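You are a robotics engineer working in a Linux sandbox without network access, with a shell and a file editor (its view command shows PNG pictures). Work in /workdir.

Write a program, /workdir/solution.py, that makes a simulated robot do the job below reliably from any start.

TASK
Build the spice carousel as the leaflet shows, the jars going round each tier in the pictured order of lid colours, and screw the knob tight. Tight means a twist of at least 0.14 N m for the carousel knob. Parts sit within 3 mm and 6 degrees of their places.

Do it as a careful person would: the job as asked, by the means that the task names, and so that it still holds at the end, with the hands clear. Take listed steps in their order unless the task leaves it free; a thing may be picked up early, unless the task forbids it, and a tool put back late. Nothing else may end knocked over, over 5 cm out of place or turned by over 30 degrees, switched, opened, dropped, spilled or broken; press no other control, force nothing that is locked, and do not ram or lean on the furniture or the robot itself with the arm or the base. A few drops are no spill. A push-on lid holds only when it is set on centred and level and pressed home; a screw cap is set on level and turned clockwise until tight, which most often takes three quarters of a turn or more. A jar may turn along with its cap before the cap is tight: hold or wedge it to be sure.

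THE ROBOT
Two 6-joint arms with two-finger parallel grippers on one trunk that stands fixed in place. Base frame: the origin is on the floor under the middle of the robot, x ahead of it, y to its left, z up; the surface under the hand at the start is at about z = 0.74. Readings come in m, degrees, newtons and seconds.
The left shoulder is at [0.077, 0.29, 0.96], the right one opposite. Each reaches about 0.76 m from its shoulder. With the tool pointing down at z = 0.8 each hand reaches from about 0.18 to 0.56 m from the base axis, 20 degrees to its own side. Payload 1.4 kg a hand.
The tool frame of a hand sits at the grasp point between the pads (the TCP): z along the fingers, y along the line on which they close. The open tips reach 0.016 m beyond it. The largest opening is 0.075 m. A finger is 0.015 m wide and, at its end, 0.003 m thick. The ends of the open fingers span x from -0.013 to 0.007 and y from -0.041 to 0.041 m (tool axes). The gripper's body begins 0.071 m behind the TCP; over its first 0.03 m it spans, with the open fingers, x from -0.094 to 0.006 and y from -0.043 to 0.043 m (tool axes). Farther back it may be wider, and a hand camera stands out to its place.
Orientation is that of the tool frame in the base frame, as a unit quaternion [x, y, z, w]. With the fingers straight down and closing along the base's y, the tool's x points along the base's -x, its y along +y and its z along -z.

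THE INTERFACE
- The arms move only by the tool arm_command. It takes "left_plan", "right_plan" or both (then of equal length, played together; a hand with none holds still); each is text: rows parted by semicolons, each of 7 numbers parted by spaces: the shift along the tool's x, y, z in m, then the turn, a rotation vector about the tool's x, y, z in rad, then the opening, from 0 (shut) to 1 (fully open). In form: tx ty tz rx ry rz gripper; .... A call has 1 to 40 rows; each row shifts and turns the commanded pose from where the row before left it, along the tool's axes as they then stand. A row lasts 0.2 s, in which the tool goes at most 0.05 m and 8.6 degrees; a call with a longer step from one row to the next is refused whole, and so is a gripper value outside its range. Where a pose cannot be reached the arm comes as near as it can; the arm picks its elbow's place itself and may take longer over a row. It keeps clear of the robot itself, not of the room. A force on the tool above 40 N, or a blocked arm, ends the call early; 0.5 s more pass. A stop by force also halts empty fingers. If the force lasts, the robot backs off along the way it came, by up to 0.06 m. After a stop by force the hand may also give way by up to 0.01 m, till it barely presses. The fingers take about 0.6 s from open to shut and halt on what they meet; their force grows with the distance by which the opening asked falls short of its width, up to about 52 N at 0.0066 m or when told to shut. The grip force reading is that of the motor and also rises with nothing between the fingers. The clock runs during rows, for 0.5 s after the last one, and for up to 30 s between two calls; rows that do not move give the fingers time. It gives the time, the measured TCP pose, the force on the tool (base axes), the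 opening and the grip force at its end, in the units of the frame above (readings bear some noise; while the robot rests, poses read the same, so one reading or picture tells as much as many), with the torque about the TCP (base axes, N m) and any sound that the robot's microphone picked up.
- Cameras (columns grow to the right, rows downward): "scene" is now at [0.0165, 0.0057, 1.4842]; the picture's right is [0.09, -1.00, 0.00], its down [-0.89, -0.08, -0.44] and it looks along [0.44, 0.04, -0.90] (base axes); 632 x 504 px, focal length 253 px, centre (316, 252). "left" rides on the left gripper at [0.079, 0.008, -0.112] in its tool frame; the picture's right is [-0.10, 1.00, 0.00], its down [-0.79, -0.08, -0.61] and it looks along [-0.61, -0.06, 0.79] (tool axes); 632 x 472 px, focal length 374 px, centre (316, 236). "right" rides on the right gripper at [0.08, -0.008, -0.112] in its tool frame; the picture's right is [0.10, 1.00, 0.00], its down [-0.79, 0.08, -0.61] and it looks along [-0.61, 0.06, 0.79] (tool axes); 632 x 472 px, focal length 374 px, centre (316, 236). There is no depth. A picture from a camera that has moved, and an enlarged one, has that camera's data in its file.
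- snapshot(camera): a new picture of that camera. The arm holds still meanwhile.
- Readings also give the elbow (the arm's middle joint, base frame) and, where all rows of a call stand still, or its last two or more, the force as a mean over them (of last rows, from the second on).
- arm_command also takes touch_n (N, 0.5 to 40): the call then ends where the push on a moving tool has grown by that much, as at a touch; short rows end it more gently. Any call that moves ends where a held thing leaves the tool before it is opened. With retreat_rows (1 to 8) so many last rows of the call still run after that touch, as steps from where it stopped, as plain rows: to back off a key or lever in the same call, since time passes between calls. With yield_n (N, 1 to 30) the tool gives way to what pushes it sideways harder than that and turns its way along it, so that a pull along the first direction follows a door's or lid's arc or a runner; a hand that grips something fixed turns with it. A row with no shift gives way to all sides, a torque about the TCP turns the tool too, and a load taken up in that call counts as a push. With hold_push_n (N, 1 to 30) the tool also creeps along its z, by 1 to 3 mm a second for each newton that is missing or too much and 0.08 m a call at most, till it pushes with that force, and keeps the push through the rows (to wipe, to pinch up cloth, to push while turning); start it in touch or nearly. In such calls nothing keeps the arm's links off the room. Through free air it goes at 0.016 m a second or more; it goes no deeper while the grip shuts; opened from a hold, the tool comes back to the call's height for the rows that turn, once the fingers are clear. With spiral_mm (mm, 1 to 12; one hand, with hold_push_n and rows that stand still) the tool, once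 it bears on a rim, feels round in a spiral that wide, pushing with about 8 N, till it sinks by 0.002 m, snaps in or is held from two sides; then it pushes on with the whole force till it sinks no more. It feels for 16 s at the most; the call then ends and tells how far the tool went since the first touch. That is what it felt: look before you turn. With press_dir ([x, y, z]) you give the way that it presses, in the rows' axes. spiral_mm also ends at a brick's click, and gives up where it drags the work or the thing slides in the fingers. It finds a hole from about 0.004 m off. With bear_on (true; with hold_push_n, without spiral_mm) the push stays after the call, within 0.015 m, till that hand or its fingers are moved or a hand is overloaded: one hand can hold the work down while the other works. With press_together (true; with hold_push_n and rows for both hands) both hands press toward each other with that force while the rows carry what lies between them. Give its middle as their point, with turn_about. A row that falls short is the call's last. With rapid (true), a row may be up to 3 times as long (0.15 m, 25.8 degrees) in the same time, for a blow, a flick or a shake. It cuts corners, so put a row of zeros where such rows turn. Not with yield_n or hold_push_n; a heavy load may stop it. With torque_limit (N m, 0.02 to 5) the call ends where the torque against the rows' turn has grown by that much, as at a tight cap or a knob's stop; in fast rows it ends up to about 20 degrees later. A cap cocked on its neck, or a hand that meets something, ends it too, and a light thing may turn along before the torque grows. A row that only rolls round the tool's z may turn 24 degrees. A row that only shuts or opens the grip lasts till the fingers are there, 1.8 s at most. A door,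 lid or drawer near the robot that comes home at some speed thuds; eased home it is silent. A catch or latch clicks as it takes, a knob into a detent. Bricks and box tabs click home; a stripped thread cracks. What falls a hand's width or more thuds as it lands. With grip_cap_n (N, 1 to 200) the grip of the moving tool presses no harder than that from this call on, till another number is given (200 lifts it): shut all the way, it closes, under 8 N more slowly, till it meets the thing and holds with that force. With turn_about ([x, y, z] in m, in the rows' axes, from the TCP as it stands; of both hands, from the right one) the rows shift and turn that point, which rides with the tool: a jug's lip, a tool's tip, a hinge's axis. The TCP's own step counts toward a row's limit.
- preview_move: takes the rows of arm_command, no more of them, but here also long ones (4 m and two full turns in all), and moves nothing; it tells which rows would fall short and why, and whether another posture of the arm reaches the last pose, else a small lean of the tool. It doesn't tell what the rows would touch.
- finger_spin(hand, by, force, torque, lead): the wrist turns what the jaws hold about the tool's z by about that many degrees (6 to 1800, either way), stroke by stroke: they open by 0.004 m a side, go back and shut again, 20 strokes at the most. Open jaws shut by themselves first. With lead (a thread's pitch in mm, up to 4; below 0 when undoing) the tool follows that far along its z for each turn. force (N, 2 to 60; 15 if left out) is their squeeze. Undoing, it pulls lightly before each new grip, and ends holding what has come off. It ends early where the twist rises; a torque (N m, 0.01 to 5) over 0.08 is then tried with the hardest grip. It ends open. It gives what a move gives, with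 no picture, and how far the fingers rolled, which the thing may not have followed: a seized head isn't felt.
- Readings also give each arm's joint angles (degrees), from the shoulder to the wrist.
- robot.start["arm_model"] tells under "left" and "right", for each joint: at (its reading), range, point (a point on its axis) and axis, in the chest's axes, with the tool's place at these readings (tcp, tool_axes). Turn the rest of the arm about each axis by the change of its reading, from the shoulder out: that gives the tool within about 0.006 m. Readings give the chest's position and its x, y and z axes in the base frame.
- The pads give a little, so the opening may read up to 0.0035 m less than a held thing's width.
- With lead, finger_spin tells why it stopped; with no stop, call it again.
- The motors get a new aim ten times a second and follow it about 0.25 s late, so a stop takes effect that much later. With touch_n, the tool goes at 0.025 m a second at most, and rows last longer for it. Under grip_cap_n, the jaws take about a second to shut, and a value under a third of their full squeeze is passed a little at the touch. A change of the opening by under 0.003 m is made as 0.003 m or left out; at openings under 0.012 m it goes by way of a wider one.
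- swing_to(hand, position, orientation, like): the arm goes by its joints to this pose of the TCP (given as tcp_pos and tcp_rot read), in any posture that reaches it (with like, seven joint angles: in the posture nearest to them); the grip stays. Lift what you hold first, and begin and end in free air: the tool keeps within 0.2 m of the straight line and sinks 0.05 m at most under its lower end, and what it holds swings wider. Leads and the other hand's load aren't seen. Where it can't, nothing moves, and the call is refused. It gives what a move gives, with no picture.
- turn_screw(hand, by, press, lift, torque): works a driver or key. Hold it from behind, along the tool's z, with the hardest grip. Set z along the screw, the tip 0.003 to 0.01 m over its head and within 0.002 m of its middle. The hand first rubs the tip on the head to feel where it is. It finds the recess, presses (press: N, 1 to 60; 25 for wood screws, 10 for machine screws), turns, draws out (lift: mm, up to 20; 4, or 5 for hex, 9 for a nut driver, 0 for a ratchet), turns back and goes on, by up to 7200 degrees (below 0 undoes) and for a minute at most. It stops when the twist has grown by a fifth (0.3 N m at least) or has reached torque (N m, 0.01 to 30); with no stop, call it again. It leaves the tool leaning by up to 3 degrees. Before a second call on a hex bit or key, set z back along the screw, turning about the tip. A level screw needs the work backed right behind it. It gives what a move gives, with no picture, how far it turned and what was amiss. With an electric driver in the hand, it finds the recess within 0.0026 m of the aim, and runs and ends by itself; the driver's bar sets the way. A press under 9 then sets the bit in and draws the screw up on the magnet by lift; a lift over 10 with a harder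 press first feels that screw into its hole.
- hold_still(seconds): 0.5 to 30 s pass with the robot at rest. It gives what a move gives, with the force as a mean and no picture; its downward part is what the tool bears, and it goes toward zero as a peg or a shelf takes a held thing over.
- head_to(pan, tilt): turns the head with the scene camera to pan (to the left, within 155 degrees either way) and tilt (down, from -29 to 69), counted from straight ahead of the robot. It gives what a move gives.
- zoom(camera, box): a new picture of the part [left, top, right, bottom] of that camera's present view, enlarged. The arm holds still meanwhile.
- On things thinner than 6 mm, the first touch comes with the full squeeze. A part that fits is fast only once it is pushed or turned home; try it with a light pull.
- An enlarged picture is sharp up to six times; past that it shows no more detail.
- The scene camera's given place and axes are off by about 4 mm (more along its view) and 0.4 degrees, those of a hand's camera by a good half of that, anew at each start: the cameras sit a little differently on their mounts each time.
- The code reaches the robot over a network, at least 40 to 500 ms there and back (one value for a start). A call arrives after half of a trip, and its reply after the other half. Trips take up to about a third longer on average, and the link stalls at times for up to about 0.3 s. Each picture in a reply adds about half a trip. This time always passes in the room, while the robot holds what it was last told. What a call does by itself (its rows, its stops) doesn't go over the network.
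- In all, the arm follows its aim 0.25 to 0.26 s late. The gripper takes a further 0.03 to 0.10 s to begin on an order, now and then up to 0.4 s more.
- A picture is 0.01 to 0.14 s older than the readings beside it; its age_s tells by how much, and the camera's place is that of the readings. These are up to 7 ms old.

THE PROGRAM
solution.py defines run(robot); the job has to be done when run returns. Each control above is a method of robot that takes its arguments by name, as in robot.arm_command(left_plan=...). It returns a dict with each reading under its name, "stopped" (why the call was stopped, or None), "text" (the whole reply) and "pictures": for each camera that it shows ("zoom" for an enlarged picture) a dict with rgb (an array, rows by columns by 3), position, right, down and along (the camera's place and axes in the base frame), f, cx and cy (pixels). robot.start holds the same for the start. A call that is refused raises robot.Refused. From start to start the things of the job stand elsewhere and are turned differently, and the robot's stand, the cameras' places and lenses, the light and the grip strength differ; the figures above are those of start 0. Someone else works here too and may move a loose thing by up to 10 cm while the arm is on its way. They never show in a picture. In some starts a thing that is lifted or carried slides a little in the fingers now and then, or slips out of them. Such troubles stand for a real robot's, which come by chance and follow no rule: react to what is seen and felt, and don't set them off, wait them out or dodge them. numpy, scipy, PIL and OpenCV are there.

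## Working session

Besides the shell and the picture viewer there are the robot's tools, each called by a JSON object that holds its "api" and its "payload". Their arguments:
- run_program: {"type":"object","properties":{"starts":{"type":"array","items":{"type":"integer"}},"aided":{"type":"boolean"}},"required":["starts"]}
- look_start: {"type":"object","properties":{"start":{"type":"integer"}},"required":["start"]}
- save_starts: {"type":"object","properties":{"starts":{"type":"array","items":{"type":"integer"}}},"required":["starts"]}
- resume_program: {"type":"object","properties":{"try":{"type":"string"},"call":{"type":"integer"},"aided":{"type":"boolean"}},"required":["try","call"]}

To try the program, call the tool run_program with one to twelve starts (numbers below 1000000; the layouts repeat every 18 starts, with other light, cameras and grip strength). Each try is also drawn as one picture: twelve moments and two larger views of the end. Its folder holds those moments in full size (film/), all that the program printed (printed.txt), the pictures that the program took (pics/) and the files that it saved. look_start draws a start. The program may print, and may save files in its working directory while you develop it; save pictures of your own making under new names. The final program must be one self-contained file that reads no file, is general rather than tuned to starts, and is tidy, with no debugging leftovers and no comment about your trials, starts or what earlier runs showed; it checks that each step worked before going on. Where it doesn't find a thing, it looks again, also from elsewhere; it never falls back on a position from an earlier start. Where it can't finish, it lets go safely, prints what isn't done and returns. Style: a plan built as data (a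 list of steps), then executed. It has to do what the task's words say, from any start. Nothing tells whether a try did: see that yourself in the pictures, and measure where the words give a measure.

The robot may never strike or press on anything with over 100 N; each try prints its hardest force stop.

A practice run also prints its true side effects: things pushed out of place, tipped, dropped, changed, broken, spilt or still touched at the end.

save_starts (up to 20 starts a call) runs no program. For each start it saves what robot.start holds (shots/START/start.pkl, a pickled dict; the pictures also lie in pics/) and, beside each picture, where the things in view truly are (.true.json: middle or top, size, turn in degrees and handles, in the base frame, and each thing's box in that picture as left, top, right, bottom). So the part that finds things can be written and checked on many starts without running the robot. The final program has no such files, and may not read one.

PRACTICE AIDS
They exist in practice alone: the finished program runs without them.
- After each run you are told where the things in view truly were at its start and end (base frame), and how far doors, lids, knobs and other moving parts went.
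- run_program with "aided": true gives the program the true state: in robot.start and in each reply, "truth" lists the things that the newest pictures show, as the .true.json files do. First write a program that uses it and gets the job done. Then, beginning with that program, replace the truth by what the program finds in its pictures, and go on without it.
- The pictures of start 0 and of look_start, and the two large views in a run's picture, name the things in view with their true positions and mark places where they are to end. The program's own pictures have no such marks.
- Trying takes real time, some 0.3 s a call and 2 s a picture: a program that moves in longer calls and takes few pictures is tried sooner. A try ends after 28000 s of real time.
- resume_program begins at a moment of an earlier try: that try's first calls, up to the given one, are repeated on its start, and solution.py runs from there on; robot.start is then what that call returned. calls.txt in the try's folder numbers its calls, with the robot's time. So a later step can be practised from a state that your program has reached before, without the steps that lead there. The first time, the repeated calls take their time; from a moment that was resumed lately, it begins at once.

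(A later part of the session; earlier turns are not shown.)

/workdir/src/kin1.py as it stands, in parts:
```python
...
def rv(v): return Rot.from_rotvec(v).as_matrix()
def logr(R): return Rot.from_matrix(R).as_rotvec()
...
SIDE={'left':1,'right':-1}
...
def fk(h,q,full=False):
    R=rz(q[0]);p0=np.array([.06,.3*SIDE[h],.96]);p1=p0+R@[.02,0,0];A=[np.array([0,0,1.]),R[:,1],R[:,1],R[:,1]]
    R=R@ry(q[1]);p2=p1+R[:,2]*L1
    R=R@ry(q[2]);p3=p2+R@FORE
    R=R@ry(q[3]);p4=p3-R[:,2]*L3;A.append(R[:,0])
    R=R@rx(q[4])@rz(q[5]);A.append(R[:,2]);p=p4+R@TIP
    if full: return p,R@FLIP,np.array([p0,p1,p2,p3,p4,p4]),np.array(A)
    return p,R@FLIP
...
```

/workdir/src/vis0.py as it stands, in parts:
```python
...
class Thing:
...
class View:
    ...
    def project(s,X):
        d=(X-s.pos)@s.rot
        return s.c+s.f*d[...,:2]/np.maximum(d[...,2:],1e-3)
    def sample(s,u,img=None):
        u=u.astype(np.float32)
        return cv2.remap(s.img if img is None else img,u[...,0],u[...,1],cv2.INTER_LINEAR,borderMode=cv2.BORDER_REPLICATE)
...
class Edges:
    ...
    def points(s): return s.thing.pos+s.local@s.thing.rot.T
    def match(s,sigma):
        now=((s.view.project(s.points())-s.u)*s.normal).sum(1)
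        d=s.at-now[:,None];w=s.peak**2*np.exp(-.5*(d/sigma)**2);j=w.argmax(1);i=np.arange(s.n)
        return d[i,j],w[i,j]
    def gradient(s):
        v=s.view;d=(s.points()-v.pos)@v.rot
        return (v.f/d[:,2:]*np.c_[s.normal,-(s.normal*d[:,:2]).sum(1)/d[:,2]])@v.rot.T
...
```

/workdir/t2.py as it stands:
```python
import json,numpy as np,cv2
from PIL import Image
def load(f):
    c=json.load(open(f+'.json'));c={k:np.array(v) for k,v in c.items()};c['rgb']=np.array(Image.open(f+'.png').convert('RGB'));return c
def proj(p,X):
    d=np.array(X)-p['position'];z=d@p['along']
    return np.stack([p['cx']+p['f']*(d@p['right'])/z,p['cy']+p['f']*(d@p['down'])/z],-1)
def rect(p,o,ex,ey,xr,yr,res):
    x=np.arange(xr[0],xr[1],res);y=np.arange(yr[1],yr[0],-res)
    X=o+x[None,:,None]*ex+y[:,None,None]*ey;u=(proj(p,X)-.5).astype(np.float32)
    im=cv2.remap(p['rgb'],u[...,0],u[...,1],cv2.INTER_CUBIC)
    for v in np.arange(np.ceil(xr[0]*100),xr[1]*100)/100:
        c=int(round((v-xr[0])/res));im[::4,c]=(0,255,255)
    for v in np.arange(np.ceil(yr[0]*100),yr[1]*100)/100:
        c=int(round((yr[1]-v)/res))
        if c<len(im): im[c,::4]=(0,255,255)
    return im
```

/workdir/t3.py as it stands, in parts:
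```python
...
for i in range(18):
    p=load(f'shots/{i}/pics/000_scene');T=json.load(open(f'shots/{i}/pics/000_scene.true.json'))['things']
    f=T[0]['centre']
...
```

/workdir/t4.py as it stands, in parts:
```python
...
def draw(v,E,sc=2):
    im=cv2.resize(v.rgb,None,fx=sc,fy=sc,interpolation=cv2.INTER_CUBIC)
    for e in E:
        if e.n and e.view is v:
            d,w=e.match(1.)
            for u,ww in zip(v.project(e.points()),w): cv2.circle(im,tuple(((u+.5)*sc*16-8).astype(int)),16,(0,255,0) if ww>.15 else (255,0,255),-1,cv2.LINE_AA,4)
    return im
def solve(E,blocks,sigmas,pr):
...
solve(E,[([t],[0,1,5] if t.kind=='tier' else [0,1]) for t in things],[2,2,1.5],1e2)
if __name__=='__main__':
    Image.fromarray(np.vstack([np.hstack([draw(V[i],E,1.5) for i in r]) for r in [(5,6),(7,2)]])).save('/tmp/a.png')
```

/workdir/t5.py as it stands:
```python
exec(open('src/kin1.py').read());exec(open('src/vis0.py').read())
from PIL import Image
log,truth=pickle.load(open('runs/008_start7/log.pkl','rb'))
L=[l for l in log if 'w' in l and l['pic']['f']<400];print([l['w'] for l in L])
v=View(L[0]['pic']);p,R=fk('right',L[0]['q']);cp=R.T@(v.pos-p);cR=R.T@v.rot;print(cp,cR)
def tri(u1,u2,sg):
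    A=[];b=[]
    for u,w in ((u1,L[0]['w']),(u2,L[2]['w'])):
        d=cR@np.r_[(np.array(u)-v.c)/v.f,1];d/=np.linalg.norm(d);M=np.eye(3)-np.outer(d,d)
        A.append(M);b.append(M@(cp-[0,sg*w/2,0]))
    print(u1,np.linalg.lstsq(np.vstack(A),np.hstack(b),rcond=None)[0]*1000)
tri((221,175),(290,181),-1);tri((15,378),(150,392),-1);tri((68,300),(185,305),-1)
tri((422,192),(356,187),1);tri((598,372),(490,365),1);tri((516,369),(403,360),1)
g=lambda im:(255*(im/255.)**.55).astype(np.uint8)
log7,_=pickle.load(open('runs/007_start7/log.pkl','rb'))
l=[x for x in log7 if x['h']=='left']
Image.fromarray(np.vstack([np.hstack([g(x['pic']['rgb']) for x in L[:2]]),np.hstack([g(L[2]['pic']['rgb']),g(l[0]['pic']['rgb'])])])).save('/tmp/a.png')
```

View /tmp/a.png

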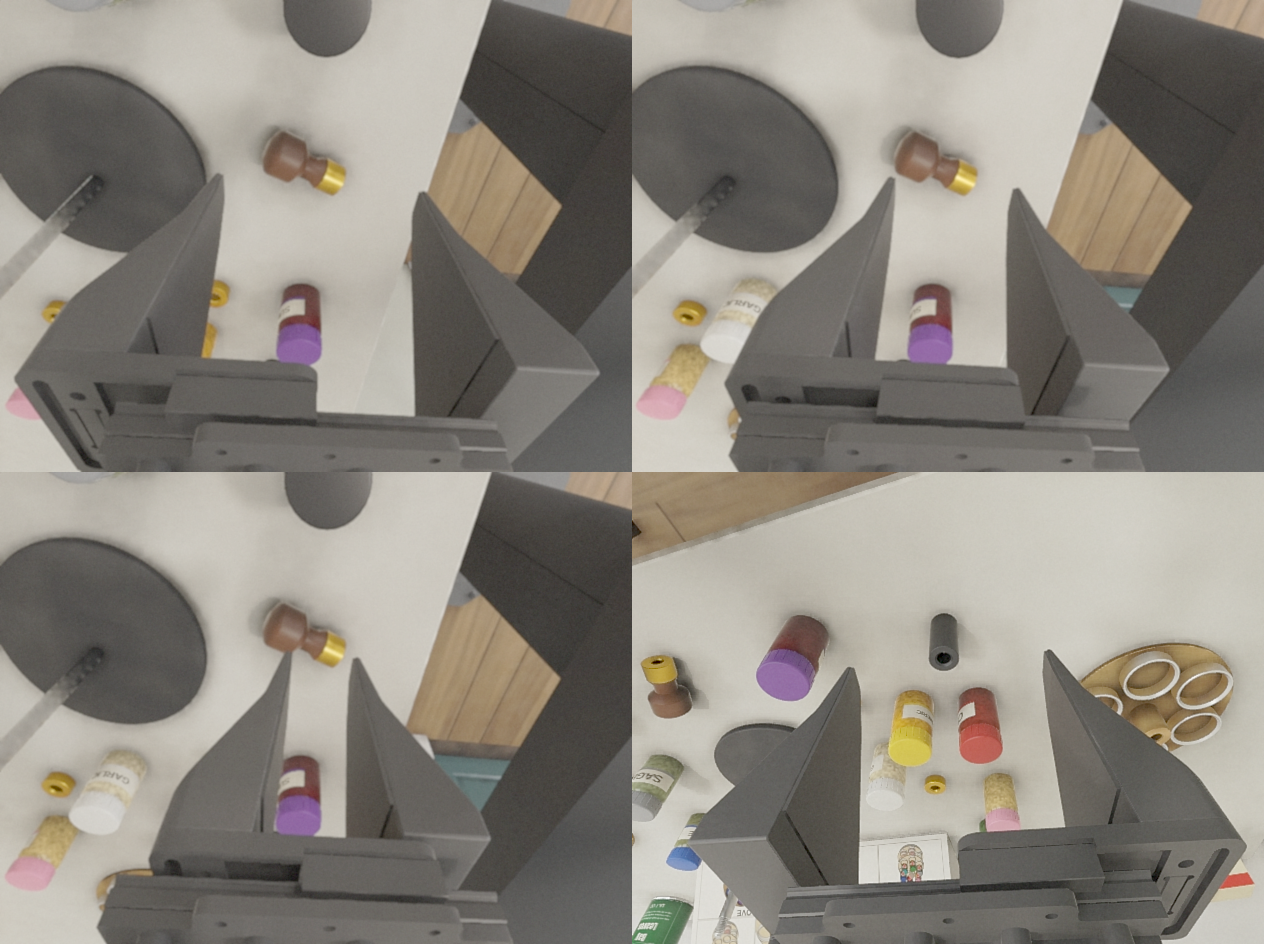

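```bash
cd /workdir; cat >> t5.py <<'EOF'
for u in [(413,215),(412,260),(413,320),(415,415),(499,340),(452,415)]:
    d=cR@np.r_[(np.array(u)-v.c)/v.f,1];print(u,(cp+d*(.0375+.002-cp[1])/d[1])*1000)
for u in [(224,203),(218,260),(210,310),(201,355)]:
    d=cR@np.r_[(np.array(u)-v.c)/v.f,1];print(u,(cp+d*(-.0375+.002-cp[1])/d[1])*1000)
EOF
python3 t5.py | tail -10
cat > t6.py <<'EOF'
exec(open('t4.py').read().replace("if __name__=='__main__'","if 0"))
LID={'chili':(.93,.26,.25),'paprika':(1.22,.71,.24),'turmeric':(1.2,1.1,.22),'cumin':(.65,.42,.32),'garlic':(1.2,1.24,1.3),'mint':(.23,.87,.92),'thyme':(.3,.51,1.04),'sumac':(.61,.37,.88),'pepper':(.28,.27,.28),'oregano':(.35,.78,.38),'sage':(.8,.84,.93),'ginger':(1.2,.8,1.0)}
def hulls(w):
    out=[]
    for s in (1,-1):
        f=np.array([(7,0,16),(7,3,16),(-8,0,16),(-8,3,16),(-13,0,9),(7,0,-72),(7,26,-72),(7,24,-54),(-94,0,-60),(-94,0,-72),(-94,24,-72)])/1000
        out.append((f+[0,w/2,0])*[1,s,1])
    out.append(np.array([(x,y,z) for x in(7,-94) for y in (-43,43) for z in (-63,-95)])/1000)
    return out
def mask(v,p,R,w):
    for H in hulls(w): cv2.fillConvexPoly(v.free,cv2.convexHull(v.project(p+H@R.T).astype(np.int32)),0)
    v.free=cv2.erode(v.free,np.ones((21,21),np.uint8),borderValue=0)
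def coarse(v):
    c=v.rgb.reshape(-1,3).astype(float)[v.free.ravel()>0];c=c[(c.min(1)>80)&(np.ptp(c,axis=1)<45)];tab=np.median(c,0)
    img=v.img/tab
    X=[];C=[]
    for t in things:
        if t.kind=='jar' and t.name.split()[0] not in('garlic','sage'):
            for a in np.arange(6): X.append(t.pos+[.016*np.cos(a*1.047),.016*np.sin(a*1.047),.066]);C.append(LID[t.name.split()[0]])
        if t.kind=='foot':
            for a in np.arange(12): X.append(t.pos+[.07*np.cos(a*.523),.07*np.sin(a*.523),.008]);C.append((.27,.27,.28))
        if t.kind=='tier':
            for a in np.arange(12): X.append(t.pos+[.075*np.cos(a*.523),.075*np.sin(a*.523),.008]);C.append((.75,.6,.35))
    X=np.array(X);C=np.array(C);g=np.radians(np.arange(-8,8.1,.8));W=np.stack(np.meshgrid(g,g,g),-1).reshape(-1,3)
    Rs=Rot.from_rotvec(W).as_matrix();piv=v.pos+[0,0,.1]
    d=np.einsum('nj,kji->kni',X-piv,Rs)+piv
    u=v.project(d);c=v.sample(u,img.astype(np.float32));fr=cv2.remap(v.free,u[...,0].astype(np.float32),u[...,1].astype(np.float32),cv2.INTER_NEAREST)
    dl=np.log((c+.1)/(C+.1));m=dl.mean(-1,keepdims=True);s=(np.exp(-.5*(((dl-m)**2).sum(-1)/.2**2+m[...,0]**2/.3**2))-.3)*fr
    k=s.sum(1).argmax();v.pos=piv+Rs[k]@(v.pos-piv);v.rot=Rs[k]@v.rot
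out=[];ims=[]
for l in log:
    if l['h'] not in SIDE: continue
    h=l['h'];v=View(l['pic']);p,R=fk(h,l['q']);mask(v,p,R,l['r'][h+'_width']);pr,Rr=v.pos.copy(),v.rot.copy()
    coarse(v)
    for reach,sg in ((25,[12,12,8,8,5,5]),(12,[5,4,3,3,2]),(6,[2,1.5,1.5,1])):
        E=[Edges(v,t,things,reach) for t in things if (t.pos-v.pos)@v.rot[:,2]>0];H=solve(E,[([v],[0,1,2,3,4,5])],sg,1e3)
    w=np.concatenate([e.match(1.)[1] for e in E if e.n]+[[0]])
    print(h,np.degrees(l['q']).round(0),(v.pos-pr)*1000,np.degrees(logr(v.rot@Rr.T)),len(w),'%.2f'%(w>.15).mean())
    out.append(dict(h=h,q=l['q'],qc=l.get('qc'),pr=pr,Rr=Rr,p=v.pos,R=v.rot,H=H,good=(w>.15).mean(),n=len(w),v=v,E=E))
    im=draw(v,E,1);im[v.free==0]//=2;ims.append(im)
pickle.dump(([{k:x for k,x in o.items() if k not in 'vE'} for o in out]),open('/tmp/pnp.pkl','wb'))
Image.fromarray(np.vstack([np.hstack(ims[i:i+3]) for i in (1,28)])).save('/tmp/a.png')
EOF
time python3 t6.py | sed 's/  */ /g'
```

```text
(413, 215) [-2.609 39.5   11.494]
(412, 260) [-14.819  39.5    -1.984]
(413, 320) [-28.224  39.5   -20.796]
(415, 415) [-46.727  39.5   -47.517]
(499, 340) [ 13.793  39.5   -60.817]
(452, 415) [-19.003  39.5   -61.301]
(224, 203) [ -3.726 -35.5    10.421]
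(218, 260) [-19.373 -35.5    -5.363]
(210, 310) [-28.718 -35.5   -22.036]
(201, 355) [-33.867 -35.5   -37.295]
[-2.144 2.238 2.968] [0.054 0.3 0.298]
right [ 2. 12. 16. -27. 3. 99.] [-1.201 4.898 4.377] [-1.07 -1.56 0.479] 376 0.92
right [ 8. 21. 1. -15. -4. 35.] [ 2.366 0.086 -1.028] [-0.234 -1.49 0.734] 705 0.93
right [ 13. 30. -14. -18. 3. 64.] [-0.511 4.127 3.409] [-1.001 -1.771 0.365] 330 0.85
right [ 14. 33. -16. -17. 4. 66.] [-0.298 5.501 2.494] [-0.839 -1.625 0.684] 325 0.88
right [ 21. 25. -5. -19. -0. -30.] [ 0.244 -2.195 -3.668] [-0.434 -1.4 0.526] 542 0.92
right [ 9. 33. -20. -8. 32. 99.] [1.715 5.421 5.858] [-0.852 -1.997 0.879] 527 0.87
right [ 13. 8. 21. -60. -16. -26.] [-0.773 -3.587 0.389] [-0.79 -1.46 0.159] 531 0.89
right [ 13. 10. 19. -58. -15. -24.] [-1.411 -2.868 0.206] [-0.706 -1.302 0.805] 627 0.91
right [ 23. 14. 1. -27. 13. 51.] [1.02 2.547 2.682] [-0.65 -1.702 0.327] 779 0.84
right [ 0. 6. 15. -48. 0. -0.] [-0.827 -1.116 -0.724] [-0.911 -1.55 0.609] 627 0.91
right [ 15. 0. 17. -41. -15. -31.] [-1.197 -3.176 -0.415] [-0.728 -1.503 0.267] 692 0.92
right [ 15. 2. 15. -39. -14. -29.] [-1.571 -0.998 -1.126] [-0.753 -1.47 0.655] 719 0.93
right [ 9. 26. -3. -23. -2. 70.] [1.347 7.817 2.248] [-1.196 -1.345 0.814] 494 0.94
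right [ 3. -12. 23. -12. 10. 88.] [0.696 5.565 5.181] [-1.21 -1.584 0.839] 349 0.90
right [ 28. -4. 23. -42. 16. 36.] [ 1.283 0.3 -0.125] [-0.349 -2.029 0.302] 711 0.84
right [ 28. -2. 22. -40. 18. 37.] [ 1.951 0.998 -0.116] [-0.192 -1.854 0.895] 682 0.84
right [ 16. -4. 24. -36. 29. 60.] [0.697 1.293 2.423] [-0.566 -1.974 0.602] 662 0.85
right [ 17. -11. 24. -28. 2. 7.] [ 0.761 -1.211 -1.391] [-0.423 -1.595 0.574] 1101 0.92
right [ -3. -18. 28. -12. 29. 86.] [ 0.99 -0.307 3.582] [-1.008 -1.786 0.568] 501 0.87
right [ -2. -18. 26. -10. 30. 87.] [1.826 1.441 3.779] [-0.905 -1.818 1.019] 450 0.88
right [ 21. 10. 5. -39. -12. -26.] [-0.217 -2.371 -1.39 ] [-0.671 -1.537 0.391] 598 0.93
right [ 49. -13. 18. -56. -42. -27.] [ 12.857 -14.797 1.94 ] [-8. -8. -8.] 1 0.00
right [ 49. -13. 18. -56. -42. -27.] [ 12.857 -14.797 1.94 ] [-8. -8. -8.] 1 0.00
right [ 16. -26. 46. -103. 44. 4.] [ 12.857 -14.797 1.94 ] [-8. -8. -8.] 1 0.00
right [ 18. 7. -13. -15. 46. 62.] [ 5.345 -18.155 1.368] [ 0.648 -0.793 -0.067] 355 0.84
right [45. 15. -9. -9. 1. 45.] [1.132 8.22 6.898] [-0.584 -1.051 0.648] 270 0.86
right [ 36. 16. -9. -8. 1. -35.] [-0.736 -0.927 -3.029] [ 0.12 -1.585 0.972] 938 0.95
left [ -3. -8. 34. -32. -0. -12.] [-7.226 -7.695 0.569] [-1.021 -0.827 5.284] 604 0.97
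left [ -9. 11. 1. -32. -18. -42.] [-11.882 0.967 -0.33 ] [-2. 0.907 4.412] 519 0.93
left [-21. 4. 24. -29. -2. -90.] [-14.467 4.633 3.761] [-0.249 -0.782 5.076] 346 0.92
left [-20. 6. 22. -27. -0. -88.] [-15.704 5.683 4.123] [ 0.158 -0.951 5.741] 343 0.91
left [-24. -5. 27. -30. -5. -35.] [-13.164 -3.176 1.799] [-0.686 0.191 5.195] 469 0.96
left [ -1. 16. -3. -23. -3. -15.] [-8.219 -8.96 -0.984] [-1.478 -0.916 4.768] 942 0.98
left [ -5. -4. 14. -20. -25. -70.] [-14.339 1.96 2.458] [-1.042 1.149 4.371] 705 0.95
left [ -5. -2. 12. -18. -23. -69.] [-14.617 3.373 2.893] [-0.871 1.168 4.865] 695 0.95
left [ -8. 28. -24. -11. -11. -55.] [-12.597 0.716 1.961] [-1.114 0.277 4.989] 616 0.97
left [-18. -10. 36. -35. 7. 37.] [ 0.157 -9.559 1.309] [-1.684 -0.89 5.055] 562 0.98
left [ 4. 3. 14. -23. -13. -68.] [-14.015 -1.938 0.688] [-1.039 -0.172 4.689] 742 0.97
left [ 4. 5. 12. -21. -12. -67.] [-15.168 -1.244 0.342] [-0.694 -0.197 5.257] 704 0.96
left [-25. -15. 27. -41. 18. 29.] [-2.632 -9.093 0.845] [-3.409 -0.881 3.919] 781 0.96
real	0m15.454s
user	0m14.785s
sys	0m1.187s
```

View /tmp/a.png

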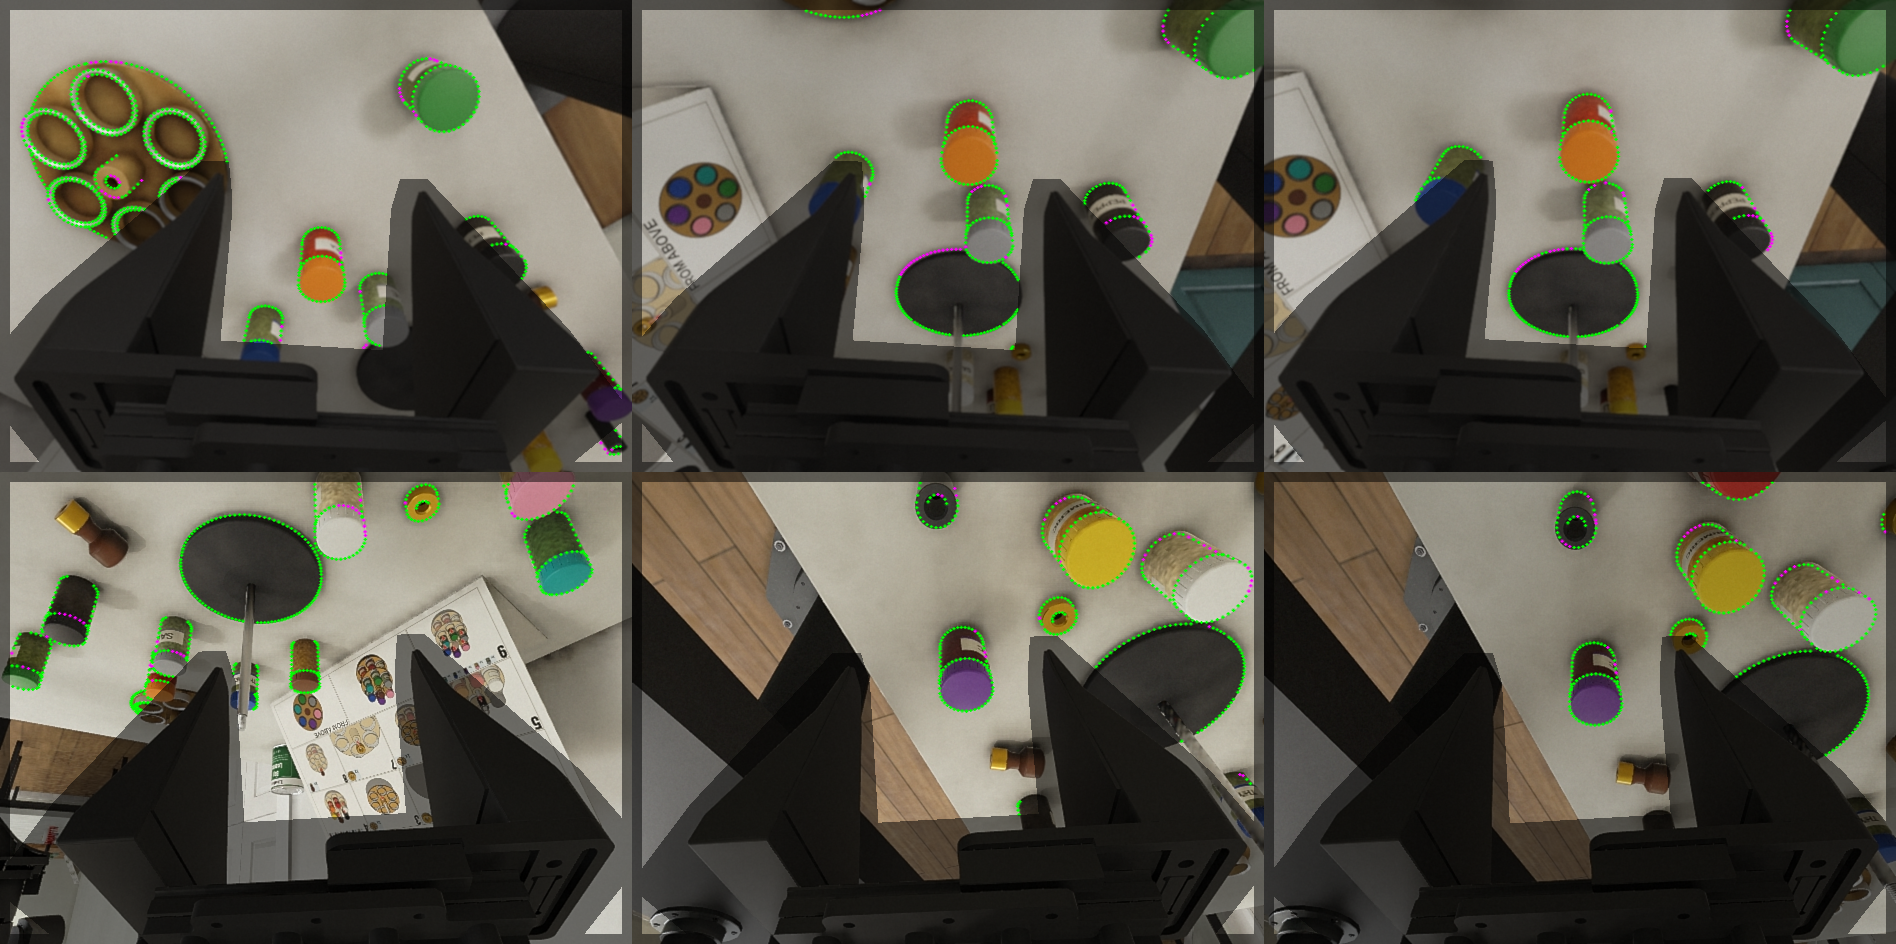

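```bash
cd /workdir; cat > t7.py <<'EOF'
import io,contextlib
with contextlib.redirect_stdout(io.StringIO()): exec(open('t6.py').read())
out=[o for o in out if o['n']>200]
# add close-ups
log8,_=pickle.load(open('runs/008_start7/log.pkl','rb'))
groups=[V]+[[o['v']] for o in out]
for i in (0,3):
    l=log8[i];v=View(l['pic']);mask(v,*fk('right',l['q']),.075);coarse(v)
    for reach,sg in ((25,[12,12,8,8,5,5]),(12,[5,4,3,3,2])):
        E=[Edges(v,t,things,reach) for t in things if (t.pos-v.pos)@v.rot[:,2]>0];solve(E,[([v],[0,1,2,3,4,5])],sg,1e3)
    g=[v]
    for l2 in log8[i+1:i+3]:
        z=View(l2['pic']);z.pos=v.pos.copy();z.rot=v.rot.copy();mask(z,*fk('right',l['q']),.075);g.append(z)
    groups.append(g)
ax=np.array([np.cos(np.radians(-24)),np.sin(np.radians(-24)),.1]);ax/=np.linalg.norm(ax)
kn=Thing('knob','knob',np.array([.331,.002,.755])-ax*.027,Rot.align_vectors([ax],[[0,0,1]])[0].as_matrix());things.append(kn)
E=[Edges(v,kn,things,15) for g in groups for v in g if (kn.pos-v.pos)@v.rot[:,2]>0];solve(E,[([kn],[0,1,2,3,4,5])],[8,8,5,5,3,3],1e2)
keys={}
for kind,pcs in SHAPES.items():
    for ip,pc in enumerate(pcs[:3]):
        for i in range(len(pc['p'])): keys[kind,ip,i]=2*len(keys)
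for it in range(5):
    E=[Edges(v,t,things,6) for g in groups for v in g for t in things if (t.pos-v.pos)@v.rot[:,2]>0];E=[e for e in E if e.n]
    n=2*len(keys)+1;idx={};pr=[1/.0003**2]*n
    for g in groups:
        for v in g: idx[id(v)]=n
        n+=6;pr+=[1e2]*6
    for t in things:
        idx[id(t)]=n;n+=6;pr+=[1e2]*6 if t is kn else [1/.0001**2]*2+[1e14]*3+[1e2]
    pr=np.array(pr)
    for k,i in keys.items():
        p=SHAPES[k[0]][k[1]]['p'][k[2]]
        if p[1]==0 or (k[0] in('jar','collar','spacer') and p[1]==SHAPES[k[0]][0]['p'][:,1].max()) or (k[:2]==('tier',1) and p[1]==.04): pr[i+1]=1e14
    H=np.diag(pr);b=np.zeros(n)
    for e in E:
        d,w=e.match(2.5 if it<2 else 1.5);g=e.gradient();X=e.points();J=np.zeros((e.n,n))
        for o,sn in ((e.thing,1),(e.view,-1)):
            k=idx[id(o)];J[:,k:k+6]=sn*np.c_[g,np.cross(X-o.pos,g)]
        gl=g@e.thing.rot
        for m,(ip,i,side) in enumerate(e.ids):
            pc=SHAPES[e.thing.kind][ip];rad=(e.local[m]-pc['at'])*[1,1,0];rad/=np.linalg.norm(rad)
            for ii in ([i,i+1] if side else [i]):
                k=keys[e.thing.kind,min(ip,2),ii];J[m,k:k+2]=np.array([gl[m]@rad,gl[m,2]])/(1+side)
            if ip>=2: J[m,2*len(keys)]=gl[m]@pc['at']/np.linalg.norm(pc['at'])
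        H+=J.T@(J*w[:,None]);b+=J.T@(w*d)
    x=np.linalg.solve(H,b)
    for k,i in keys.items():
        for pc in (SHAPES[k[0]][2:] if k[1]==2 else [SHAPES[k[0]][k[1]]]): pc['p'][k[2]]+=x[i:i+2]
    for pc in SHAPES['tier'][2:]: pc['at']*=1+x[2*len(keys)]/.057
    for o in [v for g in groups for v in g]+things:
        t=x[idx[id(o)]:][:6];o.pos=o.pos+t[:3];o.rot=rv(t[3:])@o.rot
for kind,pcs in SHAPES.items():
    for pc in pcs[:3]: print(kind,[tuple(p) for p in (pc['p']*1000).round(1).tolist()],pc['at'])
print(kn.pos,kn.rot[:,2],(V[0].pos-p0)*1000,np.degrees(logr(V[0].rot@R0.T)))
for o in out:
    o['p'],o['R']=o['v'].pos,o['v'].rot
pickle.dump(([{k:x for k,x in o.items() if k not in 'vE'} for o in out]),open('/tmp/pnp.pkl','wb'))
pickle.dump([(t.name,t.kind,t.pos,t.rot) for t in things],open('exp/things7.pkl','wb'))
Image.fromarray(np.hstack([draw(groups[-1][2],E,1.5)[:700],draw(V[5],E,1.5)[:700]])).save('/tmp/a.png')
EOF
time python3 t7.py
cat > t8.py <<'EOF'
exec(open('src/kin1.py').read())
from scipy.optimize import least_squares
out=pickle.load(open('/tmp/pnp.pkl','rb'))
for h in ('right','left'):
    O=[o for o in out if o['h']==h and o['good']>.8 and o['qc'] is not None]
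    def feats(o):
        p,R,P,A=fk(h,o['q'],True)
        cm=[(P[1]+P[2])/2,(P[2]+P[3])/2,(P[3]+P[4])/2,p-R[:,2]*.11-R[:,0]*.044];m=[1.2,1.0,.8,.9];first=[1,2,3,5]
        tau=np.array([sum(A[j]@np.cross(c-P[j],[0,0,-9.8*mm]) for c,mm,f in zip(cm,m,first) if j<=f) for j in range(6)])
        return tau,np.tanh((o['qc']-o['q'])/np.radians(.3))
    for use in ('','g','b','gb','gbs','gbt'):
        def res(x,show=False):
            r=[]
            for o in O:
                tau,sg=feats(o);p0,R0=fk(h,o['q'])
                q=o['q']+x[:6]+('g' in use)*x[12:18]*tau+('b' in use)*x[18:24]*sg+('s' in use)*x[24:30]*o['q']
                p,R=fk(h,q);cp=p+R@(R0.T@(o['pr']-p0)+x[6:9]);cR=R@rv(x[9:12])@R0.T@o['Rr']
                if 't' in use: cp=cp+x[24:27]+np.cross(x[27:30],cp-[.06,.3*SIDE[h],.96]);cR=rv(x[27:30])@cR
                e=np.r_[o['p']-cp,logr(o['R']@cR.T)];tip=e[:3]+np.cross(e[3:],p-cp)
                r.append(np.r_[tip/.0005,e[3:]/np.radians(.12)])
            if show: return np.array(r)*np.r_[[.5]*3,[.12]*3]
            return np.r_[np.ravel(r),x/np.r_[[.05]*6,[.002]*3,[.004]*3,[.005]*6,[.01]*6,[.01]*6]]
        x=least_squares(res,np.zeros(30)).x;r=res(x,True)
        print(h,use,'rms',r.std(0));
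        if use in('gb','gbs','gbt'): print('   off',np.degrees(x[:6]),x[6:9]*1000,np.degrees(x[9:12]),'g',np.degrees(x[12:18]),'b',np.degrees(x[18:24]),x[24:])
EOF
python3 t8.py | sed 's/  */ /g'
```

```text
jar [(0.0, 0.0), (16.8, 0.1), (19.2, 1.5), (18.9, 49.1), (17.5, 54.0), (19.6, 52.1), (19.6, 66.4), (18.4, 68.0), (0.0, 68.0)] [0. 0. 0.]
collar [(6.0, 0.0), (13.3, 0.0), (13.1, 0.0), (13.8, 11.1), (12.6, 12.0), (6.7, 12.0), (6.5, 12.0), (5.5, 0.0)] [0. 0. 0.]
spacer [(6.0, 0.0), (11.3, 0.0), (10.6, 0.3), (11.9, 49.0), (10.4, 49.5), (6.0, 50.0), (5.4, 48.8), (5.5, 0.0)] [0. 0. 0.]
foot [(0.0, 0.0), (74.0, 0.0), (75.7, 2.8), (75.7, 8.8), (75.2, 8.8), (0.0, 8.0)] [0. 0. 0.]
tier [(6.0, 0.0), (83.6, 0.0), (85.0, 0.8), (84.7, 4.8), (84.0, 5.3), (6.0, 6.0)] [0. 0. 0.]
tier [(14.5, 6.0), (14.0, 40.0), (13.9, 40.0), (4.9, 39.4), (5.5, 6.0)] [0. 0. 0.]
tier [(24.5, 18.0), (24.8, 17.6), (20.8, 17.0), (21.0, 18.0)] [0.057 0.    0.   ]
knob [(0.0, 0.0), (11.4, -1.7), (11.7, 1.0), (11.4, 13.4), (7.3, 20.6), (8.6, 28.4), (15.0, 33.5), (15.7, 48.9), (12.6, 52.8), (0.1, 54.7)] [0. 0. 0.]
[0.307 0.013 0.752] [ 0.903 -0.407  0.14 ] [-0.819  2.238  2.402] [0.07  0.386 0.283]
right rms [0.8 2.295 1.26 0.26 0.191 0.232]
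right g rms [0.768 2.303 1.075 0.261 0.191 0.229]
right b rms [0.798 1.802 1.184 0.258 0.188 0.111]
right gb rms [0.763 1.813 1.019 0.26 0.184 0.106]
 off [ 0.236 -1.392 1.464 -2.246 -0.782 0.58 ] [-3.111 -0.953 -3.162] [ 0.004 -0.045 0.027] g [0. 0.061 0.085 0.089 0.105 0. ] b [-0.29 -0.032 -0.034 -0.036 -0.137 -0.11 ] [0. 0. 0. 0. 0. 0.]
right gbs rms [0.618 1.652 0.905 0.268 0.175 0.127]
 off [ 0.124 -2.006 1.696 -2.32 -0.76 0.64 ] [-3.616 -1.009 -4.364] [ 0.004 -0.008 0.032] g [ 0. 0.169 0.105 0.655 -0.047 0. ] b [-0.31 -0.044 -0.036 -0.042 -0.124 -0.069] [ 0.006 -0.017 -0.004 0.015 -0. -0.001]
right gbt rms [0.666 1.528 0.826 0.235 0.193 0.115]
 off [ 0.53 -0.233 -0.977 -0.543 -0.673 0.832] [-3.797 -1.611 -5.847] [-0.09 0.053 0.037] g [-0. 0.013 0.108 -0.123 -0.212 -0. ] b [-0.315 -0.038 -0.038 -0.043 -0.112 -0.121] [-0.004 0.001 -0.01 -0. -0.005 -0.01 ]
left rms [0.381 1.051 0.899 0.149 0.112 0.205]
left g rms [0.359 1.058 0.497 0.158 0.135 0.204]
left b rms [0.342 0.641 0.842 0.107 0.097 0.073]
left gb rms [0.325 0.665 0.472 0.114 0.109 0.073]
 off [ 0.622 -1.642 1.437 -1.355 -0.601 4.506] [ 0.198 -0.491 -3.835] [ 0.116 0.235 -0.01 ] g [-0. 0.074 0.013 0.158 0.058 -0. ] b [-0.159 -0.066 -0.068 -0.098 -0.141 -0.092] [0. 0. 0. 0. 0. 0.]
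left gbs rms [0.297 0.5 0.455 0.109 0.106 0.096]
 off [ 0.685 -1.65 1.34 -1.329 -0.569 4.476] [ 0.296 -0.506 -3.007] [ 0.156 0.239 -0.01 ] g [-0. 0.068 0.009 0.141 -0.01 -0. ] b [-0.202 -0.062 -0.063 -0.104 -0.13 -0.049] [ 0.008 0.001 -0.001 -0.005 0. -0.001]
left gbt rms [0.15 0.24 0.355 0.041 0.062 0.061]
 off [ 0.271 0.179 -0.601 -1.163 -0.738 4.819] [ 0.135 -0.527 -2.211] [ 0.074 0.275 -0.017] g [-0. 0.024 0.174 0.016 0.198 0. ] b [-0.208 -0.032 0.003 -0.026 -0.113 -0.08 ] [-0.004 0.003 0.001 0. -0.011 0.001]
real	0m30.099s
user	0m32.618s
sys	0m1.171s
```

View /tmp/a.png

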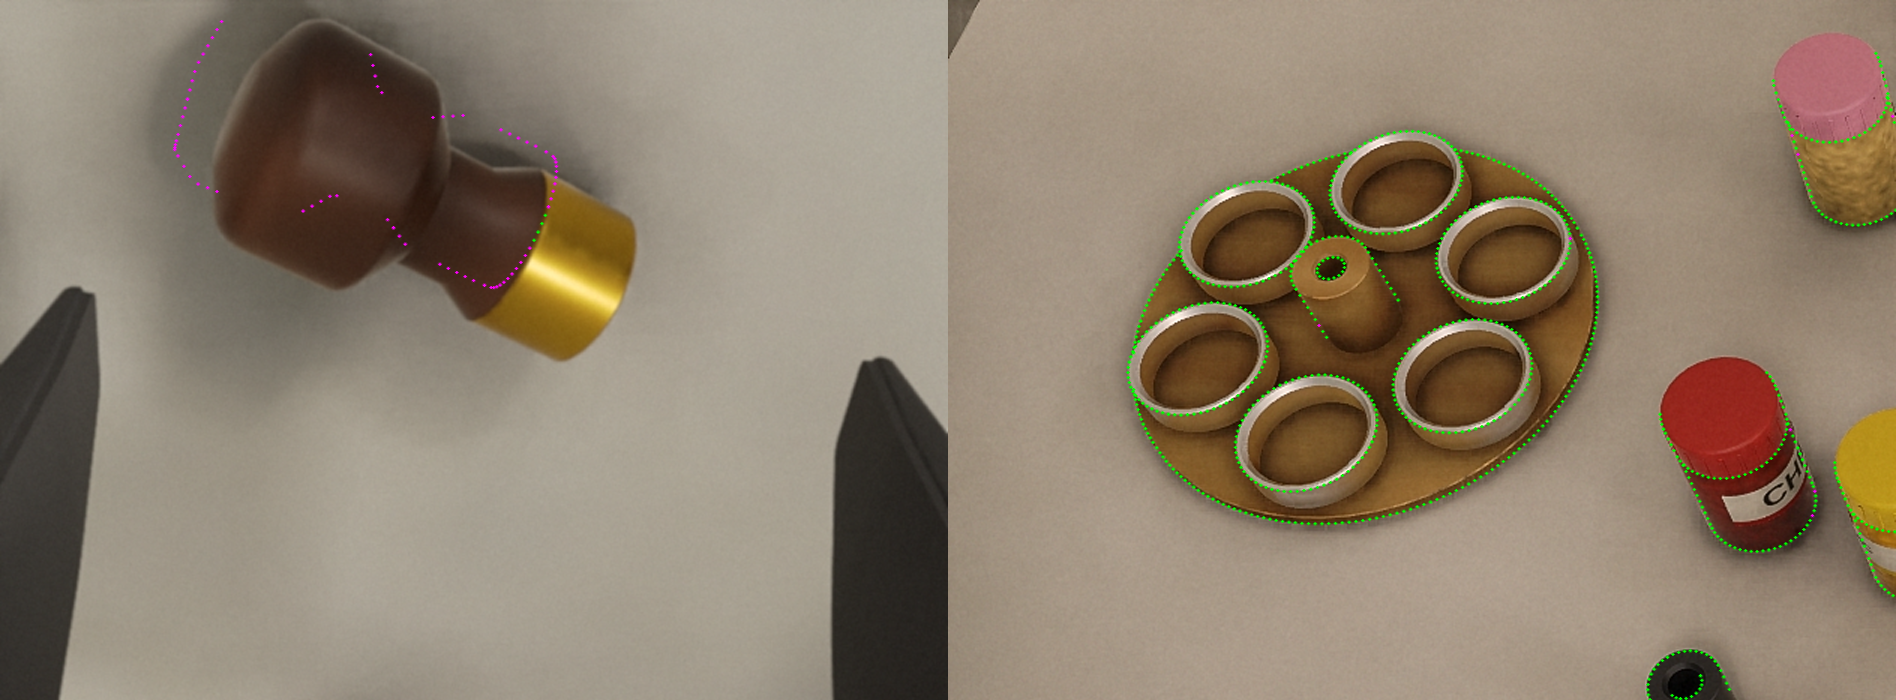

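```bash
cd /workdir; cat >> t8.py <<'EOF'
    for i,(o,e) in enumerate(zip(O,r)): print(np.degrees(o['q']).round(1),np.degrees(o['qc']-o['q']).round(1),e.round(2),o['n'])
EOF
python3 t8.py | sed 's/  */ /g' | grep -v 'rms\|off'
```

```text
[ 2. 11.7 16.1 -27.4 3.4 99.4] [ 0.1 0.9 -1.1 0.5 0.6 0.9] [-0.56 -0.39 0.26 -0.02 -0.06 -0.03] 376
[ 7.9 20.6 0.8 -14.8 -4.1 34.8] [ 0.3 1.2 -1.3 0.7 -0.8 -0.8] [-0.44 -0.14 -0.26 0.23 -0.32 0.03] 705
[ 13.2 30.2 -14.2 -18.2 2.7 64. ] [ 0.1 1.1 -1.2 0.7 0.6 0.9] [-0.53 0.05 0.58 -0.01 -0.15 0.01] 330
[ 13.6 32.9 -15.9 -16.9 3.9 65.5] [-0.3 -1.5 0.5 -0.7 -0.6 -0.7] [-0.58 -1.12 -0.03 -0.04 -0.03 -0.17] 325
[ 21. 24.6 -5.4 -19.4 -0.2 -30. ] [ 0.3 -1.6 1. -0.7 -0.7 -0.8] [-1.85 0.11 -0.52 -0.01 0.06 0.13] 542
[ 8.9 32.7 -20.4 -7.9 31.9 99.3] [-0.3 1.5 -1.6 1.2 1. 0.8] [ 0.62 2.8 1.11 -0.19 -0.18 0.07] 527
[ 13. 7.9 21.3 -59.9 -16.4 -25.7] [ 0.1 1. -1.1 0.7 0.9 1. ] [ 0.38 -0.74 -0.33 0.03 -0.1 0.1 ] 531
[ 13.2 10.1 18.9 -57.8 -14.5 -23.9] [-0.2 -1.3 1.3 -1.5 -1. -0.8] [-0.11 -0.58 -0.49 0.04 -0.06 0.14] 627
[ 22.8 14.3 1.4 -27.1 13.2 51.2] [ 0.2 1. -1.2 0.9 0.8 1. ] [-0.45 1.21 -0.15 -0.14 -0.04 0.06] 779
[ 0.4 5.6 15.4 -47.7 0.3 -0.4] [-0.3 -1.3 1.1 -0.9 -0.8 -0.5] [ 0.33 0.15 -0.17 0.05 -0.07 -0.11] 627
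[ 14.8 0.1 17.3 -40.7 -14.9 -30.8] [ 0.2 0.6 -1.3 1.1 0.7 0.9] [ 1.02 -0.06 0.38 0.07 0.16 0.26] 692
[ 15.5 1.9 14.9 -38.8 -13.6 -29.4] [-0.5 -1.3 1.1 -0.8 -0.6 -0.5] [ 1.34 -0.79 0.23 0.01 0.12 -0.08] 719
[ 9.4 25.8 -3.3 -22.7 -1.9 70.4] [-0.5 0.8 -1. 0.8 0.6 1. ] [ 0.43 -0.48 0.18 -0.16 0.25 -0.02] 494
[ 3.4 -12.4 22.8 -11.7 10.4 87.5] [-0.8 -0.8 0.7 1.1 0.8 1.3] [-0.08 0.49 0.35 -0.18 -0.14 -0.12] 349
[ 28.1 -3.8 23.2 -41.7 16.3 35.7] [-0. 0.4 -0.9 1. 1. 0.8] [-0.03 0.38 -0.4 -0.14 -0.12 -0.12] 711
[ 28.5 -2.4 21.6 -40.2 17.9 37.1] [-0.4 -1. 0.7 -0.6 -0.6 -0.6] [-0.1 0.28 -0.36 -0.15 -0.05 -0.08] 682
[ 16.3 -4.4 23.9 -35.9 28.9 59.8] [-0.4 -0.7 0.6 1. 1. 0.9] [-0.27 1.15 0.66 -0.13 0.03 -0.04] 662
[ 17.3 -11.2 23.8 -27.7 2.4 6.6] [ 0.3 -1. -1.1 0.7 -0.7 -1. ] [-0.14 0.63 0.01 0.02 -0. 0.12] 1101
[ -3. -18.4 28.1 -11.6 28.9 85.5] [ 0.3 0.4 -1.1 0.7 0.9 0.7] [ 0.21 1.56 0.37 -0.06 -0.17 0.19] 501
[ -2.1 -17.5 26.1 -10.2 30.4 86.5] [-0.6 -0.5 0.9 -0.7 -0.6 -0.3] [ 0.27 0.48 0.85 -0.17 -0.11 -0.05] 450
[ 20.6 10.3 5.4 -38.9 -11.8 -25.6] [ 0.3 1. -1.4 -0.8 -1.1 -0.7] [-0.05 0.47 -0.73 0.01 -0.25 0.15] 598
[ 18.3 6.5 -12.7 -15.4 45.6 61.5] [ 0.3 0.8 -1.3 1.2 0.9 0.9] [ 1.32 -6.17 -3.05 0.98 0.65 -0.12] 355
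[45.3 14.9 -8.5 -8.7 1. 45.3] [ 0.2 0.8 0.6 0.9 -1. -0.8] [-0.33 0.59 1.47 -0.29 0.23 0.06] 270
[ 35.6 15.9 -8.7 -8.2 0.6 -34.5] [-0.4 1. -0.7 0.7 -0.6 -0.6] [-0.44 0.2 -0.14 -0.06 -0.09 -0.15] 938
[ -3. -7.5 34.5 -31.8 -0.5 -12.1] [-0.3 0.5 0.7 -0.5 -0.5 -0.8] [ 0.05 0.15 -0.25 -0.03 0.02 -0.03] 604
[ -8.7 11.2 1. -31.7 -17.9 -42. ] [-0.4 0.7 -0.7 0.4 -0.7 -0.6] [ 0.01 0.08 0.5 0.05 0.11 -0.05] 519
[-20.8 4.1 24.3 -28.9 -1.7 -89.6] [ 0.3 0.8 -1.1 0.8 0.8 0.6] [-0.09 -0.21 0.11 0.03 -0.02 -0.02] 346
[-20.2 6. 22.3 -27.4 -0.4 -88.3] [-0.3 -1.1 1. -0.7 -0.6 -0.7] [ 0.05 -0.13 0.42 0.02 0.06 0.03] 343
[-24.1 -4.6 26.6 -29.7 -5.5 -35.3] [-0.5 -1.1 1.1 -0.8 -0.6 0.6] [ 0.09 -0.17 0.15 0.05 0.02 0.03] 469
[ -0.9 16.2 -3.2 -23.2 -2.9 -14.6] [ 0.1 0.7 -1. 0.6 0.5 0.9] [-0.31 -0.47 -0.73 -0.03 -0.13 -0.13] 942
[ -5.5 -3.8 14.4 -19.7 -24.7 -69.6] [ 0.5 0.5 -0.9 0.7 0.5 0.3] [-0.15 0.53 0.18 0.08 -0.01 0.09] 705
[ -4.6 -2.1 12.4 -17.9 -23.4 -68.9] [-0.4 -1.2 1.1 -1. -0.8 -0.4] [ 0.14 0.15 0.51 -0.02 -0.01 -0.02] 695
[ -7.7 27.6 -23.9 -11.2 -10.8 -55.3] [-0.5 0.6 -0.6 0.3 0.5 0.6] [ 0.24 -0.09 -0.07 0.02 0.03 0.01] 616
[-17.7 -10.3 36.3 -35.1 7.1 36.8] [-0.2 -1.1 0.9 -0.9 0.7 0.5] [ 0.01 -0.03 -0.34 0.03 0.07 0.06] 562
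[ 3.8 3.3 14.3 -23.2 -13.4 -68.1] [ 0.3 1. -1.3 0.9 0.9 0.5] [-0.08 -0.16 0.07 0. -0.07 0.05] 742
[ 4.3 5.5 11.9 -21.3 -11.6 -66.9] [-0.2 -1.3 1. -1. -0.9 -0.7] [-0.17 0.24 -0.2 -0.07 -0.07 0.06] 704
[-24.7 -14.5 26.6 -40.5 18.1 29.2] [-0.3 -0.8 1.1 -1.3 0.7 0.6] [ 0.2 0.12 -0.34 -0.05 -0.02 -0.08] 781
```

```bash
cd /workdir; cat > t9.py <<'EOF'
from t2 import *
def r(i,z):
    p=load(f'shots/{i}/pics/000_scene');res=.0025
    x=np.arange(-.8,.8,res);y=np.arange(1.0,-.15,-res)
    X=np.array([0,0,z])+x[None,:,None]*np.array([0,-1,0])+y[:,None,None]*np.array([1,0,0]);u=(proj(p,X)-.5).astype(np.float32)
    im=cv2.remap(p['rgb'],u[...,0],u[...,1],cv2.INTER_CUBIC);im=(255*(im/255.)**.75).astype(np.uint8)
    im[::40,::4]=(0,255,255);im[::4,::40]=(0,255,255);im[400,:]=im[:,320]=(255,0,0)
    cv2.putText(im,f'{i} z={z}',(5,20),0,.6,(255,0,255),2);return im
Image.fromarray(np.vstack([np.hstack([r(*a) for a in row]) for row in [[(7,.893),(1,.893),(1,.74)],[(7,.74),(2,.74),(5,.74)],[(8,.74),(11,.74),(13,.74)]]])).save('/tmp/a.png')
EOF
python3 t9.py
```

```text
(no output)
```

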